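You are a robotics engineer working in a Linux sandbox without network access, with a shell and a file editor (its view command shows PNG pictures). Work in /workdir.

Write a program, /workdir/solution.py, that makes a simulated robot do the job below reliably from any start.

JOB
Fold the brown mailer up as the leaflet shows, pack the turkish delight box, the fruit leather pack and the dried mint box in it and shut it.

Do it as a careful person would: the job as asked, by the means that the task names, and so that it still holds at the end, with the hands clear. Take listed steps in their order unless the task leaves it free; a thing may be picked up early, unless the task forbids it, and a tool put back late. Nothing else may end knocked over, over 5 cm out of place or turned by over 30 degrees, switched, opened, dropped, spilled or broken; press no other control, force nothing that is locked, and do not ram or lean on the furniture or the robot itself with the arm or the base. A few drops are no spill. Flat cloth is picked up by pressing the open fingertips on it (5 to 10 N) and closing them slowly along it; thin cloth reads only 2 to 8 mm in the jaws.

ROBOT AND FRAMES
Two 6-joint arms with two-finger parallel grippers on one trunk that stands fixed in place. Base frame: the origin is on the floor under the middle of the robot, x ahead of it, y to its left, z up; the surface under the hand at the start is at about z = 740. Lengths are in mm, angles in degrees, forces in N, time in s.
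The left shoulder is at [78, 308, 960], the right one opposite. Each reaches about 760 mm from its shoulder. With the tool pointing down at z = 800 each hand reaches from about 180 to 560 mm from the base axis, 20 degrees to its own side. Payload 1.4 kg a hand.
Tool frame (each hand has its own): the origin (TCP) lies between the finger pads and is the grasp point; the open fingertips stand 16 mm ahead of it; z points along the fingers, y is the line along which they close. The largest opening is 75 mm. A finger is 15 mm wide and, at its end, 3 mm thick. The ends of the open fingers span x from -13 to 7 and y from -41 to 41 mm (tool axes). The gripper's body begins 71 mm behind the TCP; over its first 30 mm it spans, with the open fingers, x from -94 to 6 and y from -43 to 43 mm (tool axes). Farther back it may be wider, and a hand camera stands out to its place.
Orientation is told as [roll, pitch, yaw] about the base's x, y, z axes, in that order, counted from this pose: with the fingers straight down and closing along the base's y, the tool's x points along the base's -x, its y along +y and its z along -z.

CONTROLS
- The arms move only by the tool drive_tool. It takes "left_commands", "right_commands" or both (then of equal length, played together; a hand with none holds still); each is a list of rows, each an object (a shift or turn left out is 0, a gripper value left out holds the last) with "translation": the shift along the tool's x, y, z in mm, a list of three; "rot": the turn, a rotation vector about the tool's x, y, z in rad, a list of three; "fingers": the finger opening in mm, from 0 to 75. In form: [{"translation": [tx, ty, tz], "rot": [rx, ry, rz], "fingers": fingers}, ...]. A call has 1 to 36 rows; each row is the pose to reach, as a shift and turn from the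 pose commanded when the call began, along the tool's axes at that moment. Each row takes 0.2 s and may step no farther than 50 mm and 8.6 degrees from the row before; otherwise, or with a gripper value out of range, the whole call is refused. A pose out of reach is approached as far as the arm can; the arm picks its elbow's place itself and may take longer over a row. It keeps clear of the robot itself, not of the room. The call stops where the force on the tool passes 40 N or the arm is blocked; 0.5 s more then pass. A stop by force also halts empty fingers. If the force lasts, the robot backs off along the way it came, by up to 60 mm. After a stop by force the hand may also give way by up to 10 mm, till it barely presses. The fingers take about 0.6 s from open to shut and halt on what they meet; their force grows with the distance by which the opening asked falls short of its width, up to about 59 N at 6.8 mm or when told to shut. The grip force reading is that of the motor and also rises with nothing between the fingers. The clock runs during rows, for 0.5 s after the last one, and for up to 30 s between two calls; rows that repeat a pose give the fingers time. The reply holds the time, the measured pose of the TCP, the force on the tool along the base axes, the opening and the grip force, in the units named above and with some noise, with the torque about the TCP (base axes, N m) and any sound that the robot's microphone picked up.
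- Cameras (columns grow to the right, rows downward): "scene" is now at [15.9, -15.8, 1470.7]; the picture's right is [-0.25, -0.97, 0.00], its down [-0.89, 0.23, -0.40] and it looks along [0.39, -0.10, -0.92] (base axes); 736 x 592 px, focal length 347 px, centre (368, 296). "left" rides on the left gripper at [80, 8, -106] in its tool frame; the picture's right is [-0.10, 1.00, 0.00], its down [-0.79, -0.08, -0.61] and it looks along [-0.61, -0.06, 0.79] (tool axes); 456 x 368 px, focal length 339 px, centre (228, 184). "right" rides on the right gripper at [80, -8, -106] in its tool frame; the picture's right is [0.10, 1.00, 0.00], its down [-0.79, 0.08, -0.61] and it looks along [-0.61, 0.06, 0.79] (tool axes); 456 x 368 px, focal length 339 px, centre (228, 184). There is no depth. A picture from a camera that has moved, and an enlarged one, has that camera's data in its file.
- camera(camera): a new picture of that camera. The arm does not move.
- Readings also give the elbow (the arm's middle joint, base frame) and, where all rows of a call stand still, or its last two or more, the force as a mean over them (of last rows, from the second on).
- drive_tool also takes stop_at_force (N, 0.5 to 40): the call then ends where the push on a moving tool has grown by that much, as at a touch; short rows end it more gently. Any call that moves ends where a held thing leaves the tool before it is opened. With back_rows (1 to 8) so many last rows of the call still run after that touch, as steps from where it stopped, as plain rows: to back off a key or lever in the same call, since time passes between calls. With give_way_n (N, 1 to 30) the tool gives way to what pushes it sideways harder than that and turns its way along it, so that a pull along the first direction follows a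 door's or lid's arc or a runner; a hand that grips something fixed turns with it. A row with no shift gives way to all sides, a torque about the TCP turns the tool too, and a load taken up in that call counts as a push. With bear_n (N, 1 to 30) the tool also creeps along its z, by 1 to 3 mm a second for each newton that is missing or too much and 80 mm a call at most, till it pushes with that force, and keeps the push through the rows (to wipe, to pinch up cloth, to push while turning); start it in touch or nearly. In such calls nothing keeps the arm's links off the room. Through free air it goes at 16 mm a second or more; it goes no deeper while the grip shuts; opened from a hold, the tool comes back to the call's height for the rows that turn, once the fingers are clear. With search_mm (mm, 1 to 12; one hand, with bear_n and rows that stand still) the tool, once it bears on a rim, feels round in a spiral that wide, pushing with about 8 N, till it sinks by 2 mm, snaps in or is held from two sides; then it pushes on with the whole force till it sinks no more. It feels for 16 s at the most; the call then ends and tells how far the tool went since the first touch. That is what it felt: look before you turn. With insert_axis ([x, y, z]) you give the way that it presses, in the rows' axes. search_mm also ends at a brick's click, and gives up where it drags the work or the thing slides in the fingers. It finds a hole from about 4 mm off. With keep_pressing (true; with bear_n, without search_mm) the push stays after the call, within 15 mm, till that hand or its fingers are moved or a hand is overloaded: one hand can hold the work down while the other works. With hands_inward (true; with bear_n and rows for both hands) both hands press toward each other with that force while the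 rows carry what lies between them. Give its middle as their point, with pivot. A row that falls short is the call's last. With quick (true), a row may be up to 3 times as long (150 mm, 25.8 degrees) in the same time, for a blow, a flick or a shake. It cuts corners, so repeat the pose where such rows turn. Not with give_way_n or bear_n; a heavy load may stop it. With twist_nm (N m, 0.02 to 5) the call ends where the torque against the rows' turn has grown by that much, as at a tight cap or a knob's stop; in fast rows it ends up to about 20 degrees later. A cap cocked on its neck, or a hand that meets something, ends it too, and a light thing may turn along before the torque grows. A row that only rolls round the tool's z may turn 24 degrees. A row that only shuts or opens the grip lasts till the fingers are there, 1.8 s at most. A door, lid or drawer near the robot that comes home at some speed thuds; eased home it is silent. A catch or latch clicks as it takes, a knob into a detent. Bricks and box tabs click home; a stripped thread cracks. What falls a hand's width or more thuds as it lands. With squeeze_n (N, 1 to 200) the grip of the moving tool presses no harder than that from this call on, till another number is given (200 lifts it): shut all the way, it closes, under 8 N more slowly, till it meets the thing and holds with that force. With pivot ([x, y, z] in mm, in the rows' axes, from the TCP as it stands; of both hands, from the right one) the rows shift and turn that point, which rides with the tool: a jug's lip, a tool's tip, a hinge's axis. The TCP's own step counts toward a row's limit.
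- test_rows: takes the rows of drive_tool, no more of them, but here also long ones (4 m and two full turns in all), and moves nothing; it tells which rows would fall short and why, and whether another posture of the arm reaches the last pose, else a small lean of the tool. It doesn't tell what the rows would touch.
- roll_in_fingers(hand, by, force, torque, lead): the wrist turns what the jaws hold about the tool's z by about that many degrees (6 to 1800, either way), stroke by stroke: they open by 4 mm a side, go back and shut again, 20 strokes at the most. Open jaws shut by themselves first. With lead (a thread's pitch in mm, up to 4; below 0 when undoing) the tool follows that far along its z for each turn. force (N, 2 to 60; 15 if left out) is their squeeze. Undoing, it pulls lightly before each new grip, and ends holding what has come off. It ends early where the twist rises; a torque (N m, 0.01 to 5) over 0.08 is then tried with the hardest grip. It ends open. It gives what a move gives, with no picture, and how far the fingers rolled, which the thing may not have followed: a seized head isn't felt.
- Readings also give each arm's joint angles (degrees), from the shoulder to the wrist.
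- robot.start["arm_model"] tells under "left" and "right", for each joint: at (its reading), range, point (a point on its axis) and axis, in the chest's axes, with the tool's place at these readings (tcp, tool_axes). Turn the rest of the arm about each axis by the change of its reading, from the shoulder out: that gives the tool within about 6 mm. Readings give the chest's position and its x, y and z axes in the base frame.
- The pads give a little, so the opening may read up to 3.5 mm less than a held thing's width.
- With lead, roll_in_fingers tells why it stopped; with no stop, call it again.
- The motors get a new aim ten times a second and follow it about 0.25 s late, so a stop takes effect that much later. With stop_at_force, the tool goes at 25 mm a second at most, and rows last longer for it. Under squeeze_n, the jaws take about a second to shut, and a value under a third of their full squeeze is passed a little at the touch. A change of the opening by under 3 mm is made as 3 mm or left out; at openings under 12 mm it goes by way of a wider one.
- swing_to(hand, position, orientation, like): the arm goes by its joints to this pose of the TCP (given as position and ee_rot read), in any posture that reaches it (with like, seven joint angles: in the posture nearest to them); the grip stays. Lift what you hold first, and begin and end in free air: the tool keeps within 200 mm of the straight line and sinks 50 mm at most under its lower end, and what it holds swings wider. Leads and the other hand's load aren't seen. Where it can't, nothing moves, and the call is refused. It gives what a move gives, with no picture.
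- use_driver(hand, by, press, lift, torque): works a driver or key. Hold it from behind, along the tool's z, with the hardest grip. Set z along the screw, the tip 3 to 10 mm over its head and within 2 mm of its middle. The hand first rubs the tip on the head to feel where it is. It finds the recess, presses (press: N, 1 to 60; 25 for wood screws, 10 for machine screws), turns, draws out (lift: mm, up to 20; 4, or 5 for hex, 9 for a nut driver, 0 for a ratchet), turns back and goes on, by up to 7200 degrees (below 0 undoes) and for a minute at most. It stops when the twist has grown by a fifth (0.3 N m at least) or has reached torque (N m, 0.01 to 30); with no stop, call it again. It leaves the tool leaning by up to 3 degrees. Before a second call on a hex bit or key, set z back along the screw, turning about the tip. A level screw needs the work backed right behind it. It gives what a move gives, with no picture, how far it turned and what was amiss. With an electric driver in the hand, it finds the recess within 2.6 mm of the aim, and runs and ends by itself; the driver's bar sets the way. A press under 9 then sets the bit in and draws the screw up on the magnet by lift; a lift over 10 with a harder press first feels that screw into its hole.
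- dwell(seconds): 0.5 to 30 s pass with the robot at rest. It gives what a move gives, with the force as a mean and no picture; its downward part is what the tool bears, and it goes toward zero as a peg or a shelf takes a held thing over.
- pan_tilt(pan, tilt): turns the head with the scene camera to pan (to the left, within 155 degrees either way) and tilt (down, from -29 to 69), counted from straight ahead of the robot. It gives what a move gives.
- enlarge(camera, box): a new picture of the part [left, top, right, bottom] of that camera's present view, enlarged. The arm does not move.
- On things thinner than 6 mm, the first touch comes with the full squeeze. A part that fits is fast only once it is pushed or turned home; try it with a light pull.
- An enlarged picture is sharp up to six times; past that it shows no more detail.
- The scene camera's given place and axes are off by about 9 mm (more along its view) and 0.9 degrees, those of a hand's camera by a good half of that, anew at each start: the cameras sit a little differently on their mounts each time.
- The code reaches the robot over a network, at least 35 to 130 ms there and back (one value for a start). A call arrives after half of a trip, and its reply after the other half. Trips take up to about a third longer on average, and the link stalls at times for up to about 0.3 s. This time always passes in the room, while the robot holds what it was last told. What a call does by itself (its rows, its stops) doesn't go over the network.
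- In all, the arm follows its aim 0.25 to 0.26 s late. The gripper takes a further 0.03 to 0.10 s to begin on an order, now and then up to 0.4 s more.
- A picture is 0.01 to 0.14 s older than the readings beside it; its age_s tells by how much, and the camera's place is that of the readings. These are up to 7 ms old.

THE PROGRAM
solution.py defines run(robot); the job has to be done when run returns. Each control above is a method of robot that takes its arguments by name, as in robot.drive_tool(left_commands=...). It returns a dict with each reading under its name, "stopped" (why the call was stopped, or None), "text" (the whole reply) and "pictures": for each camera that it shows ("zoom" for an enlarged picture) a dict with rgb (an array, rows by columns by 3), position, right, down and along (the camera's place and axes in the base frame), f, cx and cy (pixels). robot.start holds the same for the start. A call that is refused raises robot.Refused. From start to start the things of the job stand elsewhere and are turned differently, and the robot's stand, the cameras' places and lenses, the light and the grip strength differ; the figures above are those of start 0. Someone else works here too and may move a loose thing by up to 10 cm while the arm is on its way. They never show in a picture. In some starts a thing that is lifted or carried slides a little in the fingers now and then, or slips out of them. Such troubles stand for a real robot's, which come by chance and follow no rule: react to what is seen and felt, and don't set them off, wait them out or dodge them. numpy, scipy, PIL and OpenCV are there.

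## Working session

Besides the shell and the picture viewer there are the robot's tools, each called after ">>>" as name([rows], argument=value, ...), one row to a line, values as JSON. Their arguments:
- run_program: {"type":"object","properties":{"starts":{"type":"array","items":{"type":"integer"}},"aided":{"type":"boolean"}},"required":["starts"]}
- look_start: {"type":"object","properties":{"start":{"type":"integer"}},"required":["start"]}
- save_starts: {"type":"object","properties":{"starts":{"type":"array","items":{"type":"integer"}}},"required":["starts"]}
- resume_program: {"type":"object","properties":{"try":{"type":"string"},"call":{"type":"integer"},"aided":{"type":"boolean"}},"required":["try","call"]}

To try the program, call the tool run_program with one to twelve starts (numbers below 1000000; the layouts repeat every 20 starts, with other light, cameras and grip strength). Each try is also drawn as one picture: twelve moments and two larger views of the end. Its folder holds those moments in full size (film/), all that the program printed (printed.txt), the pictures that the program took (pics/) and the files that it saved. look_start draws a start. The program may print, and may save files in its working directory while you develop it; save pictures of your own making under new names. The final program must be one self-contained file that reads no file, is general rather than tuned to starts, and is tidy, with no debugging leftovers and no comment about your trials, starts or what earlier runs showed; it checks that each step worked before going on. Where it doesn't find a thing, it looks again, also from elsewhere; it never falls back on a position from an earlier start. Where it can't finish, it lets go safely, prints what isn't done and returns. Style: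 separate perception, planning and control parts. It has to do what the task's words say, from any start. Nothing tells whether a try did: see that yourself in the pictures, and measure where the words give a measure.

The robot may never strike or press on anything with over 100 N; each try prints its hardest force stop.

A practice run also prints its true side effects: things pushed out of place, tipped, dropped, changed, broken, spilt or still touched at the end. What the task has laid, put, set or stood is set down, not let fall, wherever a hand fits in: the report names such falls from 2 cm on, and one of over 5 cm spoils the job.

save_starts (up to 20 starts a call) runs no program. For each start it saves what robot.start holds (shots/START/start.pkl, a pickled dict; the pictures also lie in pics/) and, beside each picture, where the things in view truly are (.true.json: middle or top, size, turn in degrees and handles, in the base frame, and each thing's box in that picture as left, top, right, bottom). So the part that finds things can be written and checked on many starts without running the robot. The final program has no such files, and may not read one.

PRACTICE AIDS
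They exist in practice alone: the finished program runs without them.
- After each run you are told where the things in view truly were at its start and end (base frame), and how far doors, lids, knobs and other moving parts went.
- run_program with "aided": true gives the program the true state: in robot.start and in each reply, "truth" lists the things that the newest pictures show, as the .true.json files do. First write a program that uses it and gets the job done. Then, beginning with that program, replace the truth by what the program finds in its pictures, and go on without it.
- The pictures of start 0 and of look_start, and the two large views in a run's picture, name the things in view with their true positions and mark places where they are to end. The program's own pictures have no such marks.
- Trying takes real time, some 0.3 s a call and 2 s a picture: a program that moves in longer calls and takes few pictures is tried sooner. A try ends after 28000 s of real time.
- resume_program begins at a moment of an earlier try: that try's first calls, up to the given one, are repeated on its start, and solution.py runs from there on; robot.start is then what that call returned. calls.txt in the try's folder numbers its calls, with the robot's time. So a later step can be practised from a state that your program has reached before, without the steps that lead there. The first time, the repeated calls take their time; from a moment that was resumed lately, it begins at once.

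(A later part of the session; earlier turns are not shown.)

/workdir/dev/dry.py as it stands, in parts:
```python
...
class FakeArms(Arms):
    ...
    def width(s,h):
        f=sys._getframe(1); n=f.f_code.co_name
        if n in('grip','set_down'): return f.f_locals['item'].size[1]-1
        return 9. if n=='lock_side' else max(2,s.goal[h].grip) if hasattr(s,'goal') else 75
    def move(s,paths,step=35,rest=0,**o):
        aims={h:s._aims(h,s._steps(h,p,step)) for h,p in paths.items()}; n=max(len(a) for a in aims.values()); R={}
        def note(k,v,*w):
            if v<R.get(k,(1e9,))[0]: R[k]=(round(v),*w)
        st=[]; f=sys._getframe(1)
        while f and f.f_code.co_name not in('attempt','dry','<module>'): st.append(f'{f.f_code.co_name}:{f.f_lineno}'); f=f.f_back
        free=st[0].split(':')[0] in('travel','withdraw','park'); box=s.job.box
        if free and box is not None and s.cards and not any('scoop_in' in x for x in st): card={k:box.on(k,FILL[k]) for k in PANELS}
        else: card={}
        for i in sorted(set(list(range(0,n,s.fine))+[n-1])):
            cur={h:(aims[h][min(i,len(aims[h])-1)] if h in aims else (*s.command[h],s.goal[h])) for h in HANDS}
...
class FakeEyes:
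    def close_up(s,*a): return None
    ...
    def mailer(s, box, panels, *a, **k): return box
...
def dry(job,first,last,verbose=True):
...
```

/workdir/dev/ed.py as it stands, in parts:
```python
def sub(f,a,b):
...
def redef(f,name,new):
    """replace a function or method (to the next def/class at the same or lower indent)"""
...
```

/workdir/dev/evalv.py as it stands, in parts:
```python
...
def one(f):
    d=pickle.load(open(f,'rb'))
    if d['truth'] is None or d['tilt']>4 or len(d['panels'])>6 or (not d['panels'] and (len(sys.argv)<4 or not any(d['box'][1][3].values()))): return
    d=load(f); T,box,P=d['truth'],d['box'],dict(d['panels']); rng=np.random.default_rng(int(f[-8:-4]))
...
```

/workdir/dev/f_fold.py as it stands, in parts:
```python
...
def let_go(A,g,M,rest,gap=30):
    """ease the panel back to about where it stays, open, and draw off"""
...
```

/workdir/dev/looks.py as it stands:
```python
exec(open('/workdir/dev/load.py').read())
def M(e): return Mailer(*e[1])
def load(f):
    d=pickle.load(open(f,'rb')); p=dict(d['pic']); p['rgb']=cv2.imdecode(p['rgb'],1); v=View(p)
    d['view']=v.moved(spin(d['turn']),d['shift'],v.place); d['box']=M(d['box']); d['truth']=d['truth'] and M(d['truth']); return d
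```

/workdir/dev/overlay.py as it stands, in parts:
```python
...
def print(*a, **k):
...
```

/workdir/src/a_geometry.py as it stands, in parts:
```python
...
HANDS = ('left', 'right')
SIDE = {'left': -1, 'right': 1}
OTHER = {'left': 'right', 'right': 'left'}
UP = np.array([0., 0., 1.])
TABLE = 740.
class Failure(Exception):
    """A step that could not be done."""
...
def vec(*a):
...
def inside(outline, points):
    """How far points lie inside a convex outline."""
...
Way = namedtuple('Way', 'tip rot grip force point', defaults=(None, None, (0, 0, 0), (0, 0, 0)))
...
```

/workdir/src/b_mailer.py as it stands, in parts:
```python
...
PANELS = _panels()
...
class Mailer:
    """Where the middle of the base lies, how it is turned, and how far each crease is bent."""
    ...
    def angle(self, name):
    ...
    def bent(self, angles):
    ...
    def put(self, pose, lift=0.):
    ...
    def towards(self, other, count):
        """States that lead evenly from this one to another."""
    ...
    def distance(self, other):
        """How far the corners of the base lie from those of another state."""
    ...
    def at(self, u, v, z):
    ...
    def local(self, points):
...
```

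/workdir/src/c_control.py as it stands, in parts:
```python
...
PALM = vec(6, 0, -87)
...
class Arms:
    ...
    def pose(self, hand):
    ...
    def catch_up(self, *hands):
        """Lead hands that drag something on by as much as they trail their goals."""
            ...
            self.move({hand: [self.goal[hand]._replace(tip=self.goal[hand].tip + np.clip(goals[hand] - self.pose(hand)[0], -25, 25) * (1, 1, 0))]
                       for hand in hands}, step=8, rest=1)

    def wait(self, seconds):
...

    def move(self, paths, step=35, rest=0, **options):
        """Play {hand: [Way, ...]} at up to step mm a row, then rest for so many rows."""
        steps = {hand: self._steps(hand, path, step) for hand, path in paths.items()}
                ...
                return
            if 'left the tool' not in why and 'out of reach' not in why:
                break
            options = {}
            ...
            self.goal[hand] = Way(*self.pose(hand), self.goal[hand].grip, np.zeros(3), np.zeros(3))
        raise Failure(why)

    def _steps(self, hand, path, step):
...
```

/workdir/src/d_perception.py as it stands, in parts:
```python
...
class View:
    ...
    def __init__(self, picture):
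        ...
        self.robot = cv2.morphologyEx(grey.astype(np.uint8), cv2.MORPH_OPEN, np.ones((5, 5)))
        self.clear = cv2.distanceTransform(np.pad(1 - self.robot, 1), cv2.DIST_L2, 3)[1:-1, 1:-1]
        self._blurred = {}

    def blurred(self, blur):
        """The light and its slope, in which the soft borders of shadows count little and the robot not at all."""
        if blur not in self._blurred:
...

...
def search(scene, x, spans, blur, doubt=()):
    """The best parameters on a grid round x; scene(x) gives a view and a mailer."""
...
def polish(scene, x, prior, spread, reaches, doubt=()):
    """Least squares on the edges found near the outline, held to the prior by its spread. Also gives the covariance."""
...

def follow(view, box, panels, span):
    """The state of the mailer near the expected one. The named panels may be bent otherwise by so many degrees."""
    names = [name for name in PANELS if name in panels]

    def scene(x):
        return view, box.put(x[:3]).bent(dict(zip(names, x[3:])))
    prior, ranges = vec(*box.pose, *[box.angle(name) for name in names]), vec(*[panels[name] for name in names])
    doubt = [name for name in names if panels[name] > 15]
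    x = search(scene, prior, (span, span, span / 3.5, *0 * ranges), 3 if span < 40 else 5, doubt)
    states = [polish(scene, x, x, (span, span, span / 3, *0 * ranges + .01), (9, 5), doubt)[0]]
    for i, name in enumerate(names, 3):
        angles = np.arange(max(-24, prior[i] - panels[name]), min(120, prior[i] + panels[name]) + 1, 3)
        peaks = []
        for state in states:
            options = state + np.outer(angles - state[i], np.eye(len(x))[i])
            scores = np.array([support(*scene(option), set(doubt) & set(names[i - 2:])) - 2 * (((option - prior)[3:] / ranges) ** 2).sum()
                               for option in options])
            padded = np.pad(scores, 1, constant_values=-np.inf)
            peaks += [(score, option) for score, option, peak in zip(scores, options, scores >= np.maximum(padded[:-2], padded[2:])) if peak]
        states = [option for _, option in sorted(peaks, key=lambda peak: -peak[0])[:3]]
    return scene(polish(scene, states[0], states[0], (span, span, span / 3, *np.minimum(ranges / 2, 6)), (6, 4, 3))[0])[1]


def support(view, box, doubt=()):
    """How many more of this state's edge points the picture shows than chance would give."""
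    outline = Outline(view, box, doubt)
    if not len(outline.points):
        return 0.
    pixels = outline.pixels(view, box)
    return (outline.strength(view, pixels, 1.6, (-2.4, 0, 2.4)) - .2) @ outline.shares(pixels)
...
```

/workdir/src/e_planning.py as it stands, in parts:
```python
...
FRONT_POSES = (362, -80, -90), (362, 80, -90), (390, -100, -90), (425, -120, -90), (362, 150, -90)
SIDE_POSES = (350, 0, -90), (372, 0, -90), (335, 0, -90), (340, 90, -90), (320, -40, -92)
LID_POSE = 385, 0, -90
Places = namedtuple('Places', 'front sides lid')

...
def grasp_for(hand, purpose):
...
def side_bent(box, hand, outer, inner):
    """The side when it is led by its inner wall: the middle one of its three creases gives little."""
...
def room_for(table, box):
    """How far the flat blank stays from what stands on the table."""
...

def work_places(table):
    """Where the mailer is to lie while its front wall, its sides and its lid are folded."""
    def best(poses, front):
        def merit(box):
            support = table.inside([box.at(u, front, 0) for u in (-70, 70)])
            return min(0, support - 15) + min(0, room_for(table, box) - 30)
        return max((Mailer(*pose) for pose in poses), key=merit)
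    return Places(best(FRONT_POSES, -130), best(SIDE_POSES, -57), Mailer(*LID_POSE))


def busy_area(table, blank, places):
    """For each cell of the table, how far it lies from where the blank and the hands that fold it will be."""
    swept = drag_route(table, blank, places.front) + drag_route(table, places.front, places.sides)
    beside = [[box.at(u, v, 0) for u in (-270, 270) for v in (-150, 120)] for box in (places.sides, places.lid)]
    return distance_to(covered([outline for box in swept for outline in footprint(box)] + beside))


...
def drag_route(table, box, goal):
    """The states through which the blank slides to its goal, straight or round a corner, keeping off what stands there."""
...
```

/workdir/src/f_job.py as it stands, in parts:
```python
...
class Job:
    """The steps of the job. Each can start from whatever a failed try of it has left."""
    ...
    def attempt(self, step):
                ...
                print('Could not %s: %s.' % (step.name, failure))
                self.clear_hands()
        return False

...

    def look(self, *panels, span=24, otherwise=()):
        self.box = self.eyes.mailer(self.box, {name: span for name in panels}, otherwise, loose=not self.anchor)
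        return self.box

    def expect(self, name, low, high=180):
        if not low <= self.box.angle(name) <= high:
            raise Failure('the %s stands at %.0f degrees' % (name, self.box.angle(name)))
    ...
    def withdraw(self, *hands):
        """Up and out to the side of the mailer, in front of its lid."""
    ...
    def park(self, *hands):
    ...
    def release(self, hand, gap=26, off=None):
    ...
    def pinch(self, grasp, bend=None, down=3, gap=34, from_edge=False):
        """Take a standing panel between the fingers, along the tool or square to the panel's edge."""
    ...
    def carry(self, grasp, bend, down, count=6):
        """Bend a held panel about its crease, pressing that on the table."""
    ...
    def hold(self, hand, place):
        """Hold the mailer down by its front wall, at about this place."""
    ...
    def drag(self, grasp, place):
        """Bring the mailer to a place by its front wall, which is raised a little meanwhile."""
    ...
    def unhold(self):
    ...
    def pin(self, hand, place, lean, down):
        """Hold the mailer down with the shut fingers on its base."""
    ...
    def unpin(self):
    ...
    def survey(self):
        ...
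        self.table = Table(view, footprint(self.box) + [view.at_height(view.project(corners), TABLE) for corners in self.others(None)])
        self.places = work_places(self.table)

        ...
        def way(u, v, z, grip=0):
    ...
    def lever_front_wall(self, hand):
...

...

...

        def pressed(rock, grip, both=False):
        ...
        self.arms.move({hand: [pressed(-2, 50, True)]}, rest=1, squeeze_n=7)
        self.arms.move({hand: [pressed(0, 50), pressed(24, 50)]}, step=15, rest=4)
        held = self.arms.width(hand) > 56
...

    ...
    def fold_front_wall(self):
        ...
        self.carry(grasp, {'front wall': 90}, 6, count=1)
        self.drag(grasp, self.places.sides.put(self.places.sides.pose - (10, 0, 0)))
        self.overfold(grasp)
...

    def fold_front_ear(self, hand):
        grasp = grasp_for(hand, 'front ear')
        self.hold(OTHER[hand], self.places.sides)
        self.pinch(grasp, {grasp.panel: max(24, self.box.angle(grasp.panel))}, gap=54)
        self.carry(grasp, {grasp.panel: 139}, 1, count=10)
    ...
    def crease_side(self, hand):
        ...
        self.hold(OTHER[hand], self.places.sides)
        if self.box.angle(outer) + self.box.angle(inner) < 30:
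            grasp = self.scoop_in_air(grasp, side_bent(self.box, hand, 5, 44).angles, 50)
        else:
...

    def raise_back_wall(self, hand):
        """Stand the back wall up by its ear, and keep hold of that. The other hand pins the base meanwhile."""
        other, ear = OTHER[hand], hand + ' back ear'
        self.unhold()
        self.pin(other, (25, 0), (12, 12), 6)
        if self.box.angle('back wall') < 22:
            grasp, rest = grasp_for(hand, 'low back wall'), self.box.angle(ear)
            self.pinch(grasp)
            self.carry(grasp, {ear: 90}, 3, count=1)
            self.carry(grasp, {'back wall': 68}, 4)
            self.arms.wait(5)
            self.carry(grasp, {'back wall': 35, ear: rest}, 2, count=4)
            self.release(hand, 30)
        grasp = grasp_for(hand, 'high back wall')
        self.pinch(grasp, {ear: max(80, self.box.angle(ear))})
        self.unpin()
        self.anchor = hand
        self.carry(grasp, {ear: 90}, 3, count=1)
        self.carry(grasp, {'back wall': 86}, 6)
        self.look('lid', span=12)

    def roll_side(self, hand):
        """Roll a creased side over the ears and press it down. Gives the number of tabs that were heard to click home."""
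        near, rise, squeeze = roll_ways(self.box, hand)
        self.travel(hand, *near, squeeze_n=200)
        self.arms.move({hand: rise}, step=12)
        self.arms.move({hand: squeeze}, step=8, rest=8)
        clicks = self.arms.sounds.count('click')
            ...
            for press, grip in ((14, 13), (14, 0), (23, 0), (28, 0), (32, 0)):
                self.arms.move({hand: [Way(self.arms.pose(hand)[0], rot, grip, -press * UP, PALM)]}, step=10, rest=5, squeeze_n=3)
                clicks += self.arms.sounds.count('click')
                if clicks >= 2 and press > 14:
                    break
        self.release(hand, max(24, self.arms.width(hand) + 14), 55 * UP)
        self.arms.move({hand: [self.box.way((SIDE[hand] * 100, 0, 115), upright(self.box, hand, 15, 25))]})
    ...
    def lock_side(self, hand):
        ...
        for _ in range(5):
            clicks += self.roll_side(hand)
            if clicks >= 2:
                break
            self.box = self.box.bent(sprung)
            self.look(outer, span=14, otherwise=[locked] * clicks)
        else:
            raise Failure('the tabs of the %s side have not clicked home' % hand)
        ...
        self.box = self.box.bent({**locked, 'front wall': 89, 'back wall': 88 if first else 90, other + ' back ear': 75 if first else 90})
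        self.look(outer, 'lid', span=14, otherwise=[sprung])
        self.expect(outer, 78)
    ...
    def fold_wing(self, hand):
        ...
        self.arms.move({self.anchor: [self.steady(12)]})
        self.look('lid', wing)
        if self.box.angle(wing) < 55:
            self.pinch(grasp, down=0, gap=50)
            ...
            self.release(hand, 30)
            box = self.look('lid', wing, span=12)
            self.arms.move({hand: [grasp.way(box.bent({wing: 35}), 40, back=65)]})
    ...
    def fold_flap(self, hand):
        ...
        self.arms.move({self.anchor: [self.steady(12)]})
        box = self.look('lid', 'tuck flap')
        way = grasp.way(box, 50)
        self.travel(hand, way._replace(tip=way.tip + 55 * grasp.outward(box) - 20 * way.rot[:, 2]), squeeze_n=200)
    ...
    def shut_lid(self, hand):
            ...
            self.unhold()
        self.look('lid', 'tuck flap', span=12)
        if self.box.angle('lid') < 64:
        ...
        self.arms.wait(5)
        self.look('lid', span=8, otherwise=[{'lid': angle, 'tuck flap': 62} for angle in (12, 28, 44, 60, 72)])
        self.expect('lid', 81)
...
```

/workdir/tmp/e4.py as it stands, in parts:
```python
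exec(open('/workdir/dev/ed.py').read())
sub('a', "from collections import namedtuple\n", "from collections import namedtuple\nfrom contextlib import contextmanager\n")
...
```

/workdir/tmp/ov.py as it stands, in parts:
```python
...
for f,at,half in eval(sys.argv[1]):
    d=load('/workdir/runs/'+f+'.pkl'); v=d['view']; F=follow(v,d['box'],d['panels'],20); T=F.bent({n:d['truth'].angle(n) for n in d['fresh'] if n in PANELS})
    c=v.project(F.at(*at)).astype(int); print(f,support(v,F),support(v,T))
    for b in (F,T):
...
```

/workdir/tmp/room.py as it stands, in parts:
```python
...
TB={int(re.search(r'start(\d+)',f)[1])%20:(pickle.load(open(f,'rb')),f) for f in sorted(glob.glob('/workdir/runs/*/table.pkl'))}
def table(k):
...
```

View /workdir/tmp/a.png

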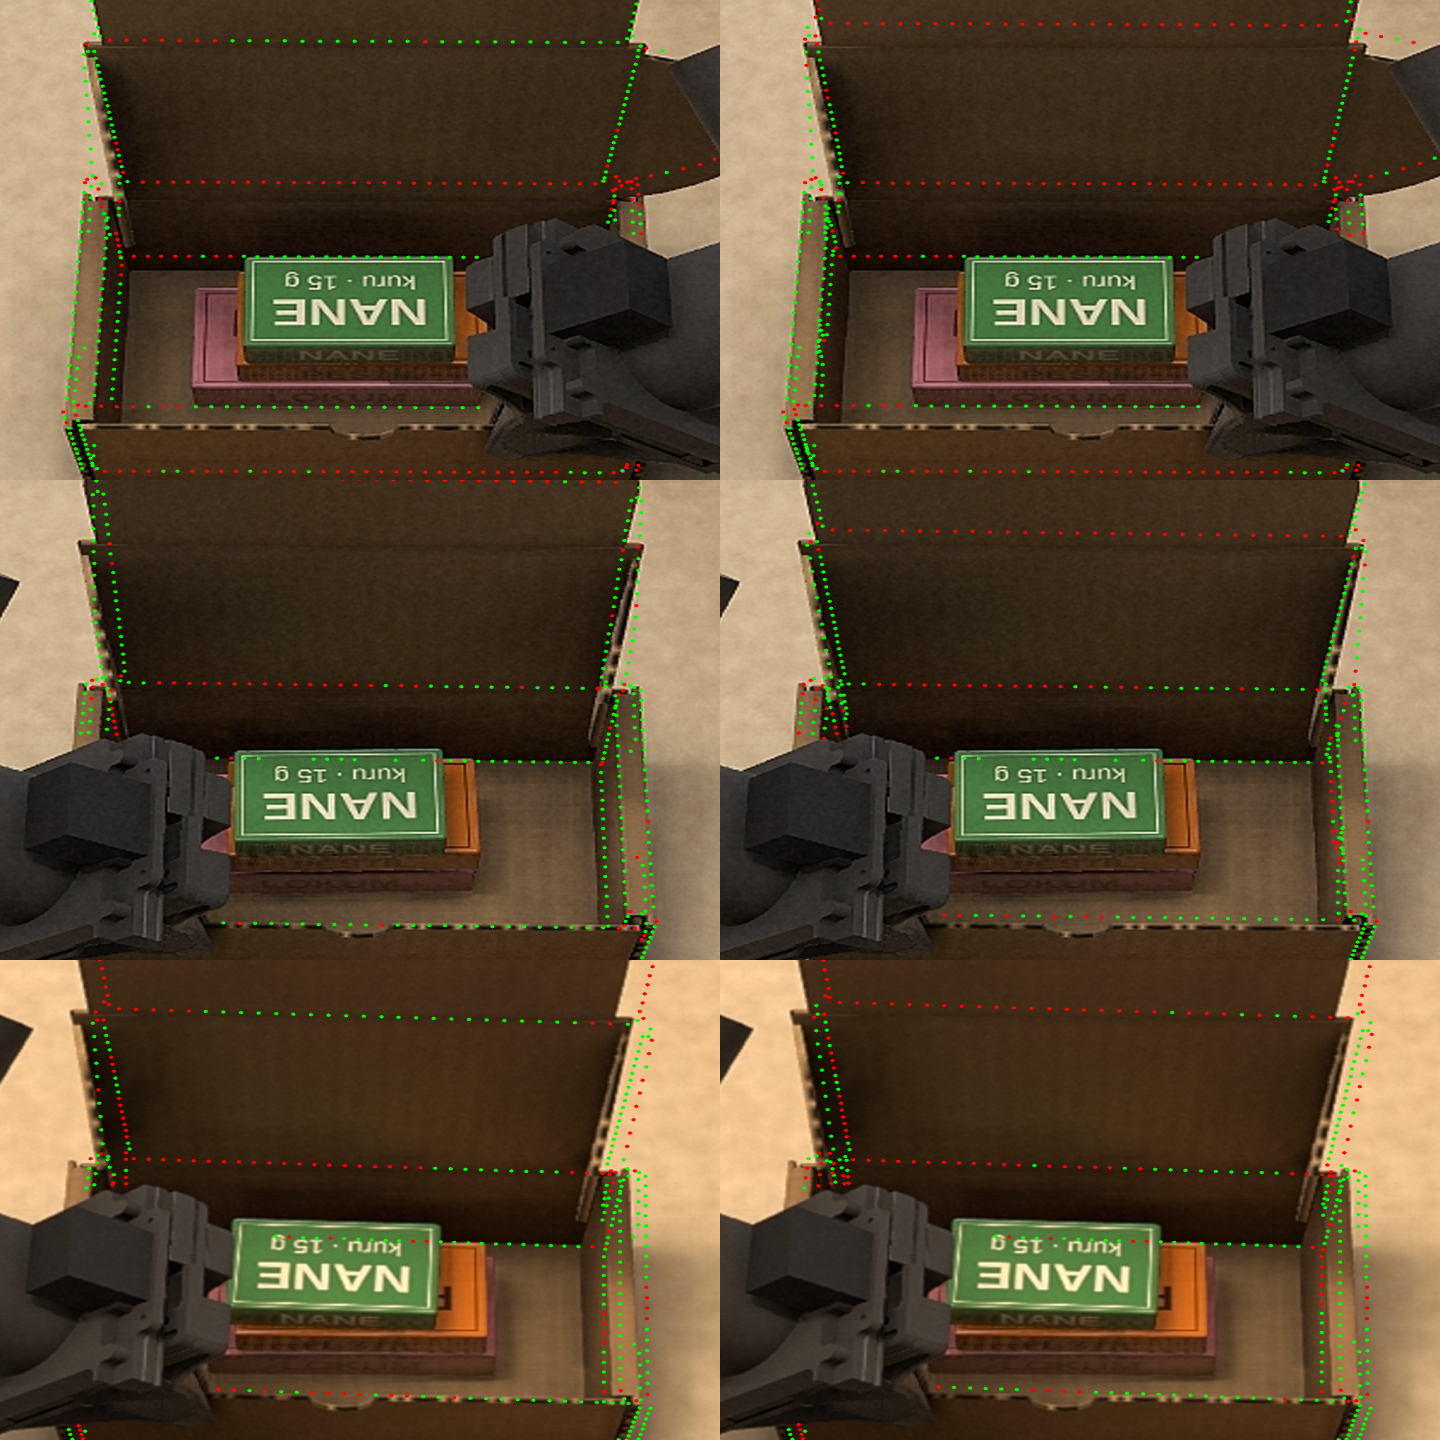

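```bash
cd /workdir; cat > tmp/e5.py <<'EOF'
exec(open('/workdir/dev/ed.py').read())
sub('c', '''    def move(self, paths, step=35, rest=0, **options):
        """Play {hand: [Way, ...]} at up to step mm a row, then rest for so many rows."""''',
'''    def move(self, paths, step=35, rest=0, may_stop=False, **options):
        """Play {hand: [Way, ...]} at up to step mm a row, then rest for so many rows. Being held up is a failure, unless it may stop."""''')
sub('c', '''            if 'left the tool' not in why and 'out of reach' not in why:
                break''', '''            if 'left the tool' not in why and (may_stop or 'out of reach' not in why):
                break''')
sub('c', '''        raise Failure(why)
''', '''        if not may_stop:
            raise Failure(why)
''')
sub('c', "for hand in hands}, step=8, rest=1)", "for hand in hands}, step=8, rest=1, may_stop=True)")
sub('j', "[pressed(0, 50), pressed(24, 50)]}, step=15, rest=4)", "[pressed(0, 50), pressed(24, 50)]}, step=15, rest=4, may_stop=True)")
sub('d', '''        self.clear = cv2.distanceTransform(np.pad(1 - self.robot, 1), cv2.DIST_L2, 3)[1:-1, 1:-1]
''', '''        vivid = cv2.morphologyEx((self.lit & (np.linalg.norm(self.tint, axis=2) > .33)).astype(np.uint8), cv2.MORPH_OPEN, np.ones((3, 3)))
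        hidden = self.robot | cv2.dilate(vivid, np.ones((1 + int(self.f / 60),) * 2))
        self.clear = cv2.distanceTransform(np.pad(1 - hidden, 1), cv2.DIST_L2, 3)[1:-1, 1:-1]
''')
sub('d', "count little and the robot not at all", "count little, and the robot and coloured things not at all")
redef('j', 'look', '''    def look(self, *panels, span=24, otherwise=()):
        """See where the mailer is, and how the named panels and a standing lid are bent."""
        spans = {'lid': 8} if self.box.angle('back wall') > 70 else {}
        self.box = self.eyes.mailer(self.box, {**spans, **dict.fromkeys(panels, span)}, otherwise, loose=not self.anchor)
        return self.box
''')
sub('j', "self.look(outer, 'lid', span=14, otherwise=[sprung])", "self.look(outer, span=14, otherwise=[sprung])")
sub('j', '''        self.look('lid', wing)
        if self.box''', '''        self.look(wing, span=12)
        if self.box''')
sub('j', "box = self.look('lid', wing, span=12)", "box = self.look(wing, span=12)")
sub('j', "self.look('lid', wing)", "self.look(wing)")
sub('j', "box = self.look('lid', 'tuck flap')", "box = self.look('tuck flap', span=12)")
sub('j', '''        self.look('lid', 'tuck flap')
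''', '''        self.look('tuck flap')
''')
sub('j', "self.look('lid', 'tuck flap', span=12)", "self.look('tuck flap', span=12)")
sub('j', "self.look('lid', span=8, otherwise", "self.look(otherwise")
sub('j', '''        if self.box.angle(outer) + self.box.angle(inner) < 30:
''', '''        if self.box.angle(outer) < 22:
            self.box = side_bent(self.box, hand, 0, np.clip(self.box.angle(inner) / 2, 0, 15))
''')
# back wall
sub('e', "namedtuple('Places', 'front sides lid')", "namedtuple('Places', 'front ears sides lid')")
redef('e', 'work_places', '''def work_places(table):
    """Where the mailer is to lie while its front wall, its ears, its sides and its lid are folded. It is flat for the first two."""
    def best(poses, front, flat):
        def merit(box):
            support = table.inside([box.at(u, front, 0) for u in (-70, 70)])
            return min(0, support - 15) + flat * min(0, room_for(table, box) - 20)
        return max((Mailer(*pose) for pose in poses), key=merit)
    return Places(best(FRONT_POSES, -130, True), best(SIDE_POSES, -57, True), best(SIDE_POSES, -57, False), Mailer(*LID_POSE))
''')
sub('e', "drag_route(table, places.front, places.sides)", "drag_route(table, places.front, places.ears)")
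sub('e', "for box in (places.sides, places.lid)]", "for box in places[1:]]")
sub('j', "self.drag(grasp, self.places.sides.put(self.places.sides.pose - (10, 0, 0)))", "self.drag(grasp, self.places.ears.put(self.places.ears.pose - (10, 0, 0)))")
sub('j', '''        self.hold(OTHER[hand], self.places.sides)
        self.pinch(grasp, {grasp''', '''        self.hold(OTHER[hand], self.places.ears)
        self.pinch(grasp, {grasp''')
sub('j', '''        self.hold(OTHER[hand], self.places.sides)
        grasp = self.scoop''', '''        self.hold(OTHER[hand], self.places.ears)
        grasp = self.scoop''')
sub('j', '''        self.hold(OTHER[hand], self.places.sides)
        if self.box.angle(outer)''', '''        self.hold(OTHER[hand], self.places.sides if self.box.angle('back wall') > 70 else self.places.ears)
        if self.box.angle(outer)''')
redef('j', 'carry', '''    def carry(self, grasp, bend, down, count=6, place=None):
        """Bend a held panel about its crease, pressing that on the table. The mailer may be slid to a place meanwhile."""
        goal = self.box.bent(bend).put((place or self.box).pose)
        self.arms.move({grasp.hand: [grasp.way(state, down=down) for state in self.box.towards(goal, count)]}, step=20)
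        self.box = goal
''')
redef('j', 'raise_back_wall', '''    def raise_back_wall(self, hand):
        """Stand the back wall up by its ear, and keep hold of that. The other hand pins the base meanwhile."""
        other, ear = OTHER[hand], hand + ' back ear'
        self.unhold()
        self.pin(other, (25, 0), (12, 12), 6)
        if self.box.angle('back wall') < 22:
            grasp, rest = grasp_for(hand, 'low back wall'), self.box.angle(ear)
            grasp = grasp._replace(slant=grasp.slant + SIDE[hand] * max(0, 340 - self.box.origin[0]) / 2.5)
            self.pinch(grasp)
            self.carry(grasp, {ear: 90}, 3, count=1)
            self.carry(grasp, {'back wall': 68}, 4)
            self.arms.wait(5)
            self.carry(grasp, {'back wall': 35, ear: rest}, 2, count=4)
            self.release(hand, 30)
        grasp = grasp_for(hand, 'high back wall')
        self.pinch(grasp, {ear: max(80, self.box.angle(ear))})
        self.unpin()
        self.anchor = hand
        self.carry(grasp, {ear: 90}, 3, count=1)
        if self.box.distance(self.places.sides) > 20:
            self.carry(grasp, {'back wall': 66}, 3, count=3)
            self.carry(grasp, {'back wall': 76}, 1, place=self.places.sides)
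            self.arms.catch_up(hand)
            self.look()
        self.carry(grasp, {'back wall': 86}, 6)
        self.look()
''')
redef('j', 'clear_hands', '''    def let_go(self, hand):
        """Open the hand where it is, and take it up and out of the mailer."""
        tip, rot = self.arms.pose(hand)
        gap, back = min(75, self.arms.width(hand) + 22), tip - 30 * rot[:, 2] + 30 * UP
        if tip[2] < TABLE + 260:
            self.arms.move({hand: [Way(tip, rot, gap)]}, rest=2, squeeze_n=200)
            self.arms.move({hand: [Way(back, rot, gap), Way(vec(*back[:2], max(back[2], TABLE + 125)), rot, gap)]}, step=15)
            if self.box and self.box.angle('back wall') > 22 and abs(self.box.local(back)[0]) < 200:
                self.withdraw(hand)

    def clear_hands(self):
        """Take both hands away, the one that holds the mailer last."""
        hands, self.anchor = sorted(HANDS, key=lambda hand: hand == self.anchor), None
        for hand in hands:
            for _ in range(3):
                try:
                    self.let_go(hand)
                    self.park(hand)
                    break
                except Failure as failure:
                    print('The %s hand is held up: %s.' % (hand, failure))
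''')
sub('j', '''-press * UP, PALM)]}, step=10, rest=5, squeeze_n=3)
                clicks += self.arms.sounds.count('click')
                if clicks >= 2 and press > 14:
                    break
''', '''-press * UP, PALM)]}, step=10, rest=5, may_stop=True, squeeze_n=3)
                clicks += self.arms.sounds.count('click')
                if clicks >= 2 and press > 14:
                    break
            self.arms.move({hand: [Way(*self.arms.pose(hand), 0, 0 * UP, PALM)]}, step=30, may_stop=True)
''')
sub('j', '''            clicks += self.roll_side(hand)
''', '''            try:
                clicks += self.roll_side(hand)
            except Failure as failure:
                print('Could not roll the %s side: %s.' % (hand, failure))
                self.let_go(hand)
''')
sub('dev/evalv.py', "    fresh=[", "    if box.angle('back wall')>70 and P.get('lid',0)<48: P['lid']=8\n    fresh=[")
sub('dev/evalv.py', "if d['truth'] is None or d['tilt']>4 or len(d['panels'])>6 or (not d['panels'] and", "if d['truth'] is None or d['tilt']>4 or len(d['panels'])>6 or (not d['panels'] and d['box'][1][3].get('back wall',0)<70 and")
EOF
python3 tmp/e5.py; python3 dev/evalv.py "105_start10[012567]" 0; sed -n 68,90p dev/dry.py
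```

```text
105/100/0468 fold_wing [ 6.9  1.6 -0.7] lid=-1+5 0.47
105/100/0476 pinch [4.7 0.6 0. ] lid=-1+3 0.46
105/100/0520  [-0.5  0.5  0.1] tuck=0+20 0.57
105/100/0524 hold [ 0.5  5.1 -0.6] lid=0-4 0.47
105/100/0528 fold_flap [ 0.3  3.7 -0.4] lid=0-10 0.48
105/100/0542 fold_flap [ 0.7  4.9 -0.4] lid=1+4 0.51
105/101/0376  [ 1.  -0.5  0.4] liw=13+11 0.59
105/101/0527 fold_wing [ 1.2  0.2 -0.8] llw=68+6 0.52
105/101/0539 fold_wing [ 7.3  0.4 -0.7] lid=-1+5 0.49
105/102/0444 fold_wing [ 0.9  0.9 -0.4] lid=1+3 llw=68+8 0.56
105/102/0456 fold_wing [ 9.5  0.8 -0.6] lid=-1+5 0.47
105/102/0492 fold_wing [ 5.4 -0.4  0.3] lid=-1+4 0.52
105/105/0330 lock_side [ 0.3 -0.7 -0.3] row=90+10 0.58
105/105/0352  [ 0.7 -1.1  0.5] liw=2+24 0.57
105/105/0536 fold_wing [ 4.3 -0.2 -0.3] lid=-1+3 0.60
105/106/0191  [0.2 0.2 0.3] F=8-9 0.54
105/106/0334 crease_side [ 0.8 -0.3  0.8] row=49-8 riw=24+17 0.49
105/106/0524 fold_wing [ 6.7  0.4 -0.4] lid=-1+4 0.50
105/106/0530 unhold [4.2 0.7 0. ] 0.57
105/106/0532 pinch [ 5.1 -0.3  0.6] lid=-1+3 0.50
105/107/0350 crease_side [ 0.7  0.5 -0.5] liw=29+21 lid=-4-0 0.51
105/107/0452 fold_wing [ 4.8  0.2 -0.5] lid=-0+5 0.50
105/107/0488 fold_wing [ 5.7 -0.8  0.4] lid=-1+5 0.48
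277 pose rms [1.6 1.  0.4] agree [0.43, 0.47, 0.57] t 12.9 fe:+1.3±1.1(24) F:-0.8±0.2(15) ow:+0.2±0.7(13) iw:+3.4±4.9(15) lid:+1.4±1.0(138) w:+1.2±1.4(13) tuck:+19.6±0.0(1)
_N=[0]
def find_item(job,it,floor=0):
    if job is None:
        _N[0]+=1; return None if _N[0]%2 else vec(385,0,0)
    return job.items[it.name].copy()
def peek(*a,**k): pass
def show(job):
    for st,R in job.arms.report:
        bad=[f'{k} {" ".join(map(str,v))}' for k,v in R.items() if k in LIMIT and v[0]<LIMIT[k]]
        if bad: print('   ','<'.join(st),'|',' | '.join(bad))
    job.arms.report.clear()
def dry(job,first,last,verbose=True):
    for name,step,*a in job.steps()[first:last+1]:
        if verbose: print(name)
        try: step(*a[0])
        except Failure as e:
            if not verbose: raise
            print('   FAIL',e)
        if verbose: show(job)
if __name__=='__main__':
    P=eval(sys.argv[1]); dry(make(P[0],P),int(sys.argv[2]),int(sys.argv[3]))
```

```bash
cd /workdir; sed -i "s/F=follow(v,d\['box'\],d\['panels'\],20); T=F.bent(/F=follow(v,d['box'],{**d['panels'],**({'lid':8} if d['box'].angle('back wall')>70 else {})},20); T=F.put(d['truth'].pose).bent(/; s/ if n in PANELS})/ if n in ('lid',*d['panels'])})/; s/print(f,/print(f,F.angles,/" tmp/ov.py; python3 tmp/ov.py "[('105_start102/look0456',(0,10,100),(200,200))]" | cut -c1-900
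```

```text
105_start102/look0456 {'base': np.float64(0.0), 'front wall': np.float64(89.35346138343951), 'back wall': np.float64(90.0), 'lid': np.float64(4.345145008128661), 'tuck flap': np.float64(0.0), 'left front ear': np.float64(90.0), 'left back ear': np.float64(90.0), 'left lid wing': np.float64(93.90228304771749), 'left outer wall': np.float64(90.0), 'left wall top': np.float64(90.0), 'left inner wall': np.float64(90.0), 'right front ear': np.float64(90.0), 'right back ear': np.float64(90.0), 'right lid wing': np.float64(0.0), 'right outer wall': np.float64(90.0), 'right wall top': np.float64(90.0), 'right inner wall': np.float64(90.0)} 77.68571856285762 101.41428655595216
```

View /workdir/tmp/a.png

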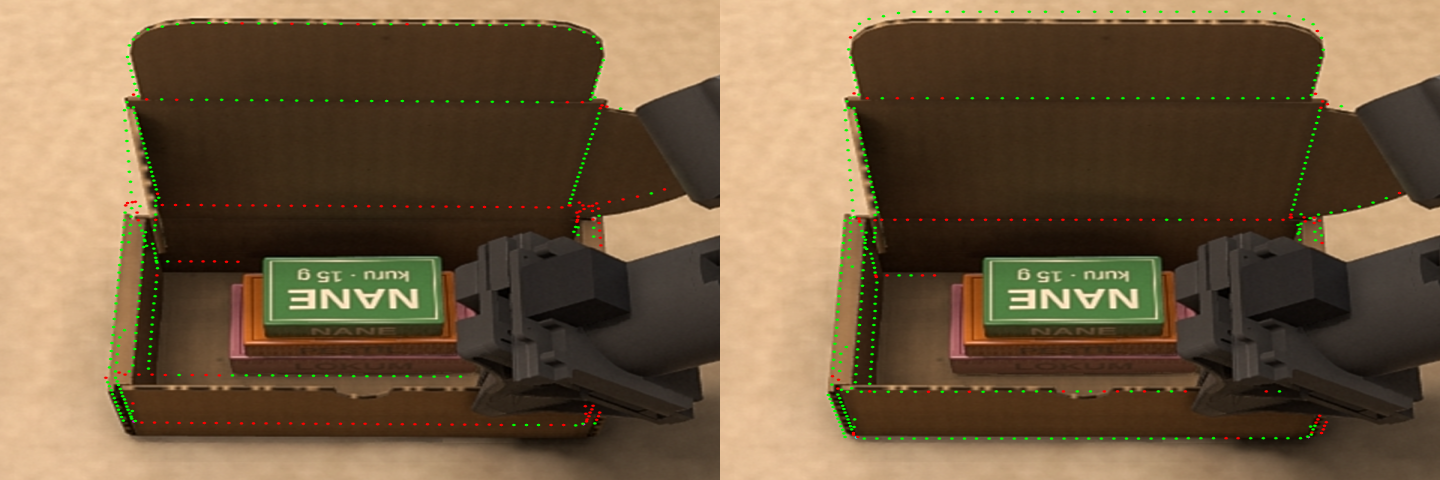

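```bash
cd /workdir; cat > tmp/e6.py <<'EOF'
exec(open('/workdir/dev/ed.py').read())
sub('j', "spans = {'lid': 8} if", "spans = {'lid': 6, 'tuck flap': 12} if")
sub('j', "and a standing lid are bent", "and a standing lid and its flap are bent")
sub('j', "box = self.look('tuck flap', span=12)", "box = self.look()")
sub('j', "        self.look('tuck flap', span=12)\n", "")
sub('dev/evalv.py', "P['lid']=8\n", "P['lid']=6; P.setdefault('tuck flap',12); box=box.bent({'lid':np.clip(box.angle('lid'),-2,2)} if box.angle('lid')<20 else {})\n")
EOF
python3 tmp/e6.py; python3 dev/evalv.py "105_start10[012567]" 0; sed -n 51,67p dev/dry.py
```

```text
105/100/0476 pinch [ 3.9  0.6 -0.1] lid=-1+3 0.50
105/100/0520  [-0.5  0.5  0.1] tuck=0+20 0.57
105/100/0524 hold [ 0.5  5.1 -0.5] lid=0-5 0.47
105/100/0542 fold_flap [ 0.7  5.  -0.4] lid=1+1 0.44
105/101/0376  [ 0.9 -0.4  0.3] liw=13+11 tuck=1+2 0.58
105/101/0527 fold_wing [ 1.   0.2 -0.8] llw=68+7 tuck=1-0 0.52
105/101/0600 unhold [-14.8  -0.6  -0.3] 0.49
105/101/0601 shut_lid [-13.4  -0.7  -0.3] 0.47
105/101/0604 shut_lid [-13.3  -0.7  -0.3] 0.47
105/101/0606 tuck_flap [-12.5  -0.8  -0.3] lid=7-5 tuck=58+3 0.48
105/102/0444 fold_wing [ 0.9  0.9 -0.5] lid=1+1 llw=68+8 0.55
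105/105/0352  [ 0.7 -1.3  0.5] liw=2+25 tuck=1-2 0.58
105/106/0191  [0.2 0.2 0.3] F=8-9 0.54
105/106/0334 crease_side [ 0.8 -0.3  0.8] row=49-8 riw=24+17 0.49
105/106/0524 fold_wing [ 6.5  0.3 -0.3] lid=-1+4 0.51
105/106/0532 pinch [ 3.8 -0.2  0.4] lid=-1+3 tuck=0-2 0.55
105/107/0350 crease_side [ 2.   0.3 -0.4] liw=29+21 lid=-4+2 0.50
105/107/0514 shut_lid [-5.3  0.4 -0.9] 0.49
277 pose rms [1.9 1.  0.4] agree [0.43, 0.47, 0.57] t 13.1 fe:+1.3±1.1(24) F:-0.8±0.2(15) ow:-0.1±0.5(13) iw:+3.2±4.7(15) lid:+0.8±0.7(138) w:+1.9±1.2(13) tuck:+1.0±2.5(37)
class FakeEyes:
    def close_up(s,*a): return None
    def __init__(s,job): s.job=job; s.sightings={h:[] for h in HANDS}
    def mailer(s, box, panels, *a, **k): return box
    def blank(s): return s.job.box
    def level_head(s,b): return b
    def sight_blank(s,h,b): s.sightings[h].append(0); return np.zeros(9)
    def item(s,it): return s.job.items[it.name]
    def from_hand(s,h): return s.job
class Open:
    inside=free=lambda s,p: 99.
ST7=shot(7)[0]
def make(pose,places,angles=None,fine=3):
    job=Job.__new__(Job); job.arms=FakeArms(Rob(ST7)); job.arms.job=job; job.arms.report=[]; job.arms.fine=fine; job.eyes=FakeEyes(job); job.anchor=None; job.packed=[]
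    job.box=Mailer(*pose,angles); job.table=Open(); job.places=Places(*[Mailer(*p) for p in places]); job.items={it.name:vec(x,400,90) for it,x in zip(ITEMS,(320,410,500))}
    for h in HANDS: job.arms.goal[h]=parked(NOM[h])._replace(force=np.zeros(3),point=np.zeros(3)); job.arms.command[h]=job.arms.goal[h][:2]
    return job
```

```bash
cd /workdir; cp src/d_perception.py tmp/d_before.py; cat > tmp/e7.py <<'EOF'
exec(open('/workdir/dev/ed.py').read())
redef('d', 'follow', '''def follow(view, box, panels, span):
    """The state of the mailer near the expected one. The named panels may be bent otherwise by so many degrees."""
    names = [name for name in PANELS if name in panels]

    def scene(x):
        return view, box.put(x[:3]).bent(dict(zip(names, x[3:])))

    def placed(doubt):
        x = search(scene, prior, (span, span, span / 3.5, *0 * ranges), 3 if span < 40 else 5, doubt)
        return polish(scene, x, x, (span, span, span / 3, *0 * ranges + .01), (9, 5), doubt)[0]

    def merit(x, doubt=()):
        return support(*scene(x), doubt) - 2 * (((x - prior)[3:] / ranges) ** 2).sum()
    prior, ranges = vec(*box.pose, *[box.angle(name) for name in names]), vec(*[panels[name] for name in names])
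    doubtful = [name for name in names if panels[name] > 15]
    states = [placed(doubtful)]
    if span < 40:
        states += [prior] + [placed(names)] * (doubtful != names)
    for i, name in enumerate(names, 3):
        angles = np.arange(max(-24, prior[i] - panels[name]), min(120, prior[i] + panels[name]) + 1, 3)
        peaks = []
        for state in states:
            options = state + np.outer(angles - state[i], np.eye(len(prior))[i])
            scores = np.array([merit(option, names[i - 2:]) for option in options])
            padded = np.pad(scores, 1, constant_values=-np.inf)
            peaks += [(score, option) for score, option, peak in zip(scores, options, scores >= np.maximum(padded[:-2], padded[2:])) if peak]
        states = [option for _, option in sorted(peaks, key=lambda peak: -peak[0])[:3]]
    return scene(max((polish(scene, x, x, (span, span, span / 3, *np.minimum(ranges / 2, 6)), (6, 4, 3))[0] for x in states), key=merit))[1]
''')
sub('j', "spans = {'lid': 6,", "spans = {'lid': 9,")
sub('dev/evalv.py', "P['lid']=6;", "P['lid']=9;")
EOF
python3 tmp/e7.py; time python3 dev/evalv.py "105_start10[012567]" 0
```

```text
105/100/0476 pinch [4.3 0.4 0. ] lid=-1+5 0.48
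105/100/0520  [-0.6  0.4  0.1] tuck=0+39 0.54
105/100/0522 pinch [-0.6  0.4  0.2] lid=0-8 0.52
105/100/0524 hold [ 0.3  3.  -0.3] lid=0-7 0.51
105/101/0189  [ 0.  -0.1 -0.2] F=11-30 0.52
105/101/0265 fold_front_ear [ 1.   0.2 -0. ] rfe=81-9 0.45
105/101/0293 crease_side [ 1.1 -0.5  0.4] row=49-7 riw=24+14 0.45
105/102/0444 fold_wing [ 0.9  0.9 -0.5] lid=1+1 llw=68+8 0.55
105/105/0352  [ 0.7 -1.2  0.5] liw=2+24 tuck=1-1 0.58
105/105/0536 fold_wing [ 4.4 -0.1 -0.3] lid=-1+3 0.60
105/106/0191  [0.2 0.2 0.3] F=8-9 0.54
105/106/0334 crease_side [ 0.8 -0.3  0.8] row=49-8 riw=24+17 0.49
105/106/0532 pinch [ 3.9 -0.3  0.5] lid=-1+4 tuck=0-5 0.55
277 pose rms [1.  0.9 0.4] agree [0.43, 0.47, 0.58] t 19.6 fe:+1.3±1.1(24) F:-0.8±0.2(15) ow:-0.2±0.5(13) iw:+4.6±4.3(15) lid:+0.9±0.7(138) w:+1.8±2.0(13) tuck:+0.6±1.1(37)
real	6m15.035s
user	12m9.311s
sys	0m10.920s
```

```bash
cd /workdir; cat > tmp/e8.py <<'EOF'
exec(open('/workdir/dev/ed.py').read())
sub('d', "- 2 * (((x - prior)[3:] / ranges) ** 2).sum()", "+ (6 / (1 + ((x - prior)[3:] / 20) ** 2)).sum()")
sub('dev/dry.py', "return 9. if n=='lock_side'", "if n in ('check_held','holding'): return 50.\n        return 9. if n=='roll_side'")
sub('dev/dry.py', "def move(s,paths,step=35,rest=0,**o):", "def move(s,paths,step=35,rest=0,may_stop=False,**o):")
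EOF
python3 tmp/e8.py; python3 dev/dry.py "[(362,-80,-90),(312,-40,-92),(350,0,-90),(385,0,-90)]" 4 12 2>&1 | sed -n '/crease the right/,$p' | cut -c1-200; python3 dev/dry.py "[(362,80,-90),(335,90,-90),(350,0,-90),(385,0,-90)]" 4 10 2>&1 | cut -c1-200; cat > tmp/pl.py <<'EOF'
__name__='x'; exec(open('/workdir/tmp/room.py').read())
for k in sorted(TB): P=work_places(table(k)); print(k,*[tuple(p.pose[:2].astype(int).tolist()) for p in P[:3]],round(room_for(table(k),P[0])),round(room_for(table(k),P[1])),end=' | ')
EOF
python3 tmp/pl.py
```

```text
crease the right side
    scoop_in_air:194<crease_side:496 | PLATE 0 left cyl 0/3 | LEAN -14 left 0/3
    travel:60<scoop_in_air:196<crease_side:496 | PLATE 10 right cam 6/7
    scoop_in_air:197<crease_side:496 | PLATE 12 right cam 0/5
    scoop_in_air:198<crease_side:496 | PLATE 18 right cam 0/11
    scoop_in_air:201<crease_side:496 | PLATE 0 left fing 0/3 | LEAN -17 left 2/3
    lead:502<crease_side:504 | PLATE 0 left cyl 0/12 | LEAN -17 left 0/12
    lead:502<crease_side:506 | PLATE 0 left cyl 0/6 | LEAN -17 left 0/6
    lead:502<crease_side:508 | PLATE 0 left cyl 0/6 | LEAN -17 left 0/6
lock the right side
   FAIL [437. 148. 742.] is out of reach of the left hand
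    release:90<unhold:174<raise_back_wall:519<lock_side:572 | PLATE 0 left cyl 0/10 | LEAN -11 left 0/10
    withdraw:82<unhold:175<raise_back_wall:519<lock_side:572 | PLATE 0 left fing 0/30 | LEAN -6 left 3/30
crease the left side
    lead:502<crease_side:504 | ARMS 7 plate j5 11/12
    lead:502<crease_side:506 | ARMS -19 j5 j4 5/6
    lead:502<crease_side:508 | ARMS 2 j5 j5 0/6
lock the left side
    withdraw:82<lock_side:590 | PLATE 20 right cam 3/16
fold the front wall
   FAIL the front wall slips off the finger
fold the left front ear
   FAIL [241. 212. 756.] is out of reach of the left hand
    travel:60<approach:67<pinch:129<hold:155<fold_front_ear:468 | PLATE 0 right cyl 24/33 | LEAN -10 right 32/33 | ARMS 1 fing plate 24/33
    pinch:131<hold:155<fold_front_ear:468 | PLATE 0 right cyl 0/8 | LEAN -12 right 3/8
    drag:166<hold:160<fold_front_ear:468 | PLATE 0 right cyl 0/13 | LEAN -11 right 0/13
    travel:60<approach:67<pinch:129<fold_front_ear:469 | ARMS 1 j5 j5 9/40 | PLATE 0 left plate 3/40 | LEAN -14 left 39/40 | TABLE -6 left j5 39/40
fold the left back ear
    scoop_in_air:194<fold_back_ear:481 | PLATE 0 right cyl 0/3 | LEAN -8 right 0/3
    travel:60<scoop_in_air:196<fold_back_ear:481 | ARMS 1 j5 plate 21/51 | PLATE 0 left fing 0/51 | LEAN -9 left 0/51 | TABLE 3 left j5 0/51
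    scoop_in_air:201<fold_back_ear:481 | PLATE 0 right plate 0/3 | LEAN -11 right 2/3
fold the right front ear
   FAIL [167. 136. 784.] is out of reach of the left hand
    release:90<unhold:174<hold:154<fold_front_ear:468 | PLATE 0 right j5 0/10 | LEAN -7 right 0/10
    withdraw:82<unhold:175<hold:154<fold_front_ear:468 | PLATE 0 right fing 0/31
fold the right back ear
   FAIL [167. 136. 784.] is out of reach of the left hand
crease the right side
   FAIL [167. 136. 784.] is out of reach of the left hand
lock the right side
    withdraw:82<lock_side:590 | PLATE 20 left cam 3/16
0 (362, 80) (350, 0) (350, 0) 76 26 | 1 (425, -120) (350, 0) (350, 0) 71 167 | 2 (362, -80) (350, 0) (350, 0) 31 39 | 3 (362, -80) (320, -40) (350, 0) -24 -20 | 4 (362, 150) (320, -40) (350, 0) 4 9 | 5 (425, -120) (350, 0) (350, 0) 35 141 | 6 (390, -100) (350, 0) (350, 0) 66 118 | 7 (362, 80) (350, 0) (350, 0) 68 59 | 8 (390, -100) (350, 0) (350, 0) 31 79 | 9 (362, 150) (320, -40) (350, 0) 10 31 | 10 (425, -120) (372, 0) (372, 0) 23 85 | 12 (362, 150) (340, 90) (350, 0) 32 17 | 14 (362, 150) (340, 90) (350, 0) 8 -1 | 16 (362, 80) (335, 0) (350, 0) 34 34 | 17 (362, -80) (372, 0) (372, 0) 91 73 | 19 (362, 150) (320, -40) (350, 0) -19 14 | 
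```

```bash
cd /workdir; cat > tmp/e9.py <<'EOF'
exec(open('/workdir/dev/ed.py').read())
sub('dev/dry.py', "        return 9. if n=='roll_side'", "        if n=='lever_front_wall': return 60.\n        return 9. if n=='roll_side'")
sub('e', "room_for(table, box) - 20)", "room_for(table, box) - 12)")
EOF
python3 tmp/e9.py; python3 dev/dry.py "[(362,-80,-90),(320,-40,-92),(350,0,-90),(385,0,-90)]" 4 10 2>&1 | cut -c1-160; python3 dev/dry.py "[(362,150,-90),(340,90,-90),(350,0,-90),(385,0,-90)]" 4 10 2>&1 | cut -c1-160; python3 tmp/pl.py
```

```text
fold the front wall
fold the left front ear
fold the left back ear
fold the right front ear
fold the right back ear
crease the right side
    travel:60<scoop_in_air:196<crease_side:496 | PLATE 8 right cam 6/7
    scoop_in_air:197<crease_side:496 | PLATE 10 right cam 0/5
    scoop_in_air:198<crease_side:496 | PLATE 16 right cam 0/11
    scoop_in_air:201<crease_side:496 | PLATE 13 right cam 0/3
    lead:502<crease_side:504 | PLATE 19 right cam 0/12
lock the right side
    travel:60<approach:67<pinch:129<raise_back_wall:524<lock_side:572 | LEAN -2 left 9/10
    carry:143<raise_back_wall:525<lock_side:572 | LEAN -5 left 2/3
    withdraw:82<lock_side:590 | PLATE 20 left cam 3/16
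fold the front wall
fold the left front ear
fold the left back ear
fold the right front ear
fold the right back ear
    carry:143<fold_back_ear:482 | LEAN -7 right 11/12
crease the right side
lock the right side
    withdraw:82<lock_side:590 | PLATE 20 left cam 3/16
0 (362, 80) (350, 0) (350, 0) 76 26 | 1 (425, -120) (350, 0) (350, 0) 71 167 | 2 (362, -80) (350, 0) (350, 0) 31 39 | 3 (362, -80) (320, -40) (350, 0) -24 -20 | 4 (362, 150) (320, -40) (350, 0) 4 9 | 5 (425, -120) (350, 0) (350, 0) 35 141 | 6 (390, -100) (350, 0) (350, 0) 66 118 | 7 (362, -80) (350, 0) (350, 0) 18 59 | 8 (390, -100) (350, 0) (350, 0) 31 79 | 9 (362, 150) (335, 0) (350, 0) 10 18 | 10 (425, -120) (372, 0) (372, 0) 23 85 | 12 (362, 150) (340, 90) (350, 0) 32 17 | 14 (362, 150) (340, 90) (350, 0) 8 -1 | 16 (362, 80) (350, 0) (350, 0) 34 19 | 17 (362, -80) (372, 0) (372, 0) 91 73 | 19 (362, 150) (320, -40) (350, 0) -19 14 | 
```

```bash
cd /workdir; sed -i 's|max(0, 340 - self.box.origin\[0\]) / 2.5|max(0, 340 - self.box.origin[0]) / 3.5|' src/f_job.py; cat > dev/patch.py <<'EOF'
_sc0 = Job.scoop_in_air
def _sc(self, grasp, bend, height):
    mv = self.arms.move; k = [0]
    def move(paths, *a, **o):
        mv(paths, *a, **o); k[0] += 1
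        if 'inner' in grasp.panel and k[0] in (1, 3):
            R = self.eyes.robot; self.eyes.close_up(self.box.at(0, 0, 40), 260); m = R.T['brown mailer']; t = R.T['brown mailer ' + grasp.panel]
            print('   scoop', k[0], 'z', m['centre'][2], 'tilt', m['tilt'], 'panel', np.array(t['centre']) - m['centre'], 'fresh' * (t['name'] in R.new), 'anchor', self.box.local(self.arms.pose(self.anchor)[0]))
    self.arms.move = move
    try: return _sc0(self, grasp, bend, height)
    finally: del self.arms.move
Job.scoop_in_air = _sc
EOF
AWAY=1 ./mk.sh 0 19 vision 1; python3 -c "
import json; t=json.load(open('shots/100/pics/000_scene.true.json'))['things']; print(t[0].keys(), t[6].keys())"
```

```text
dict_keys(['name', 'centre', 'size', 'yaw', 'tilt', 'foot_top_z', 'box']) dict_keys(['name', 'centre', 'moves', 'axis', 'pivot', 'now', 'shut_open', 'box'])
```

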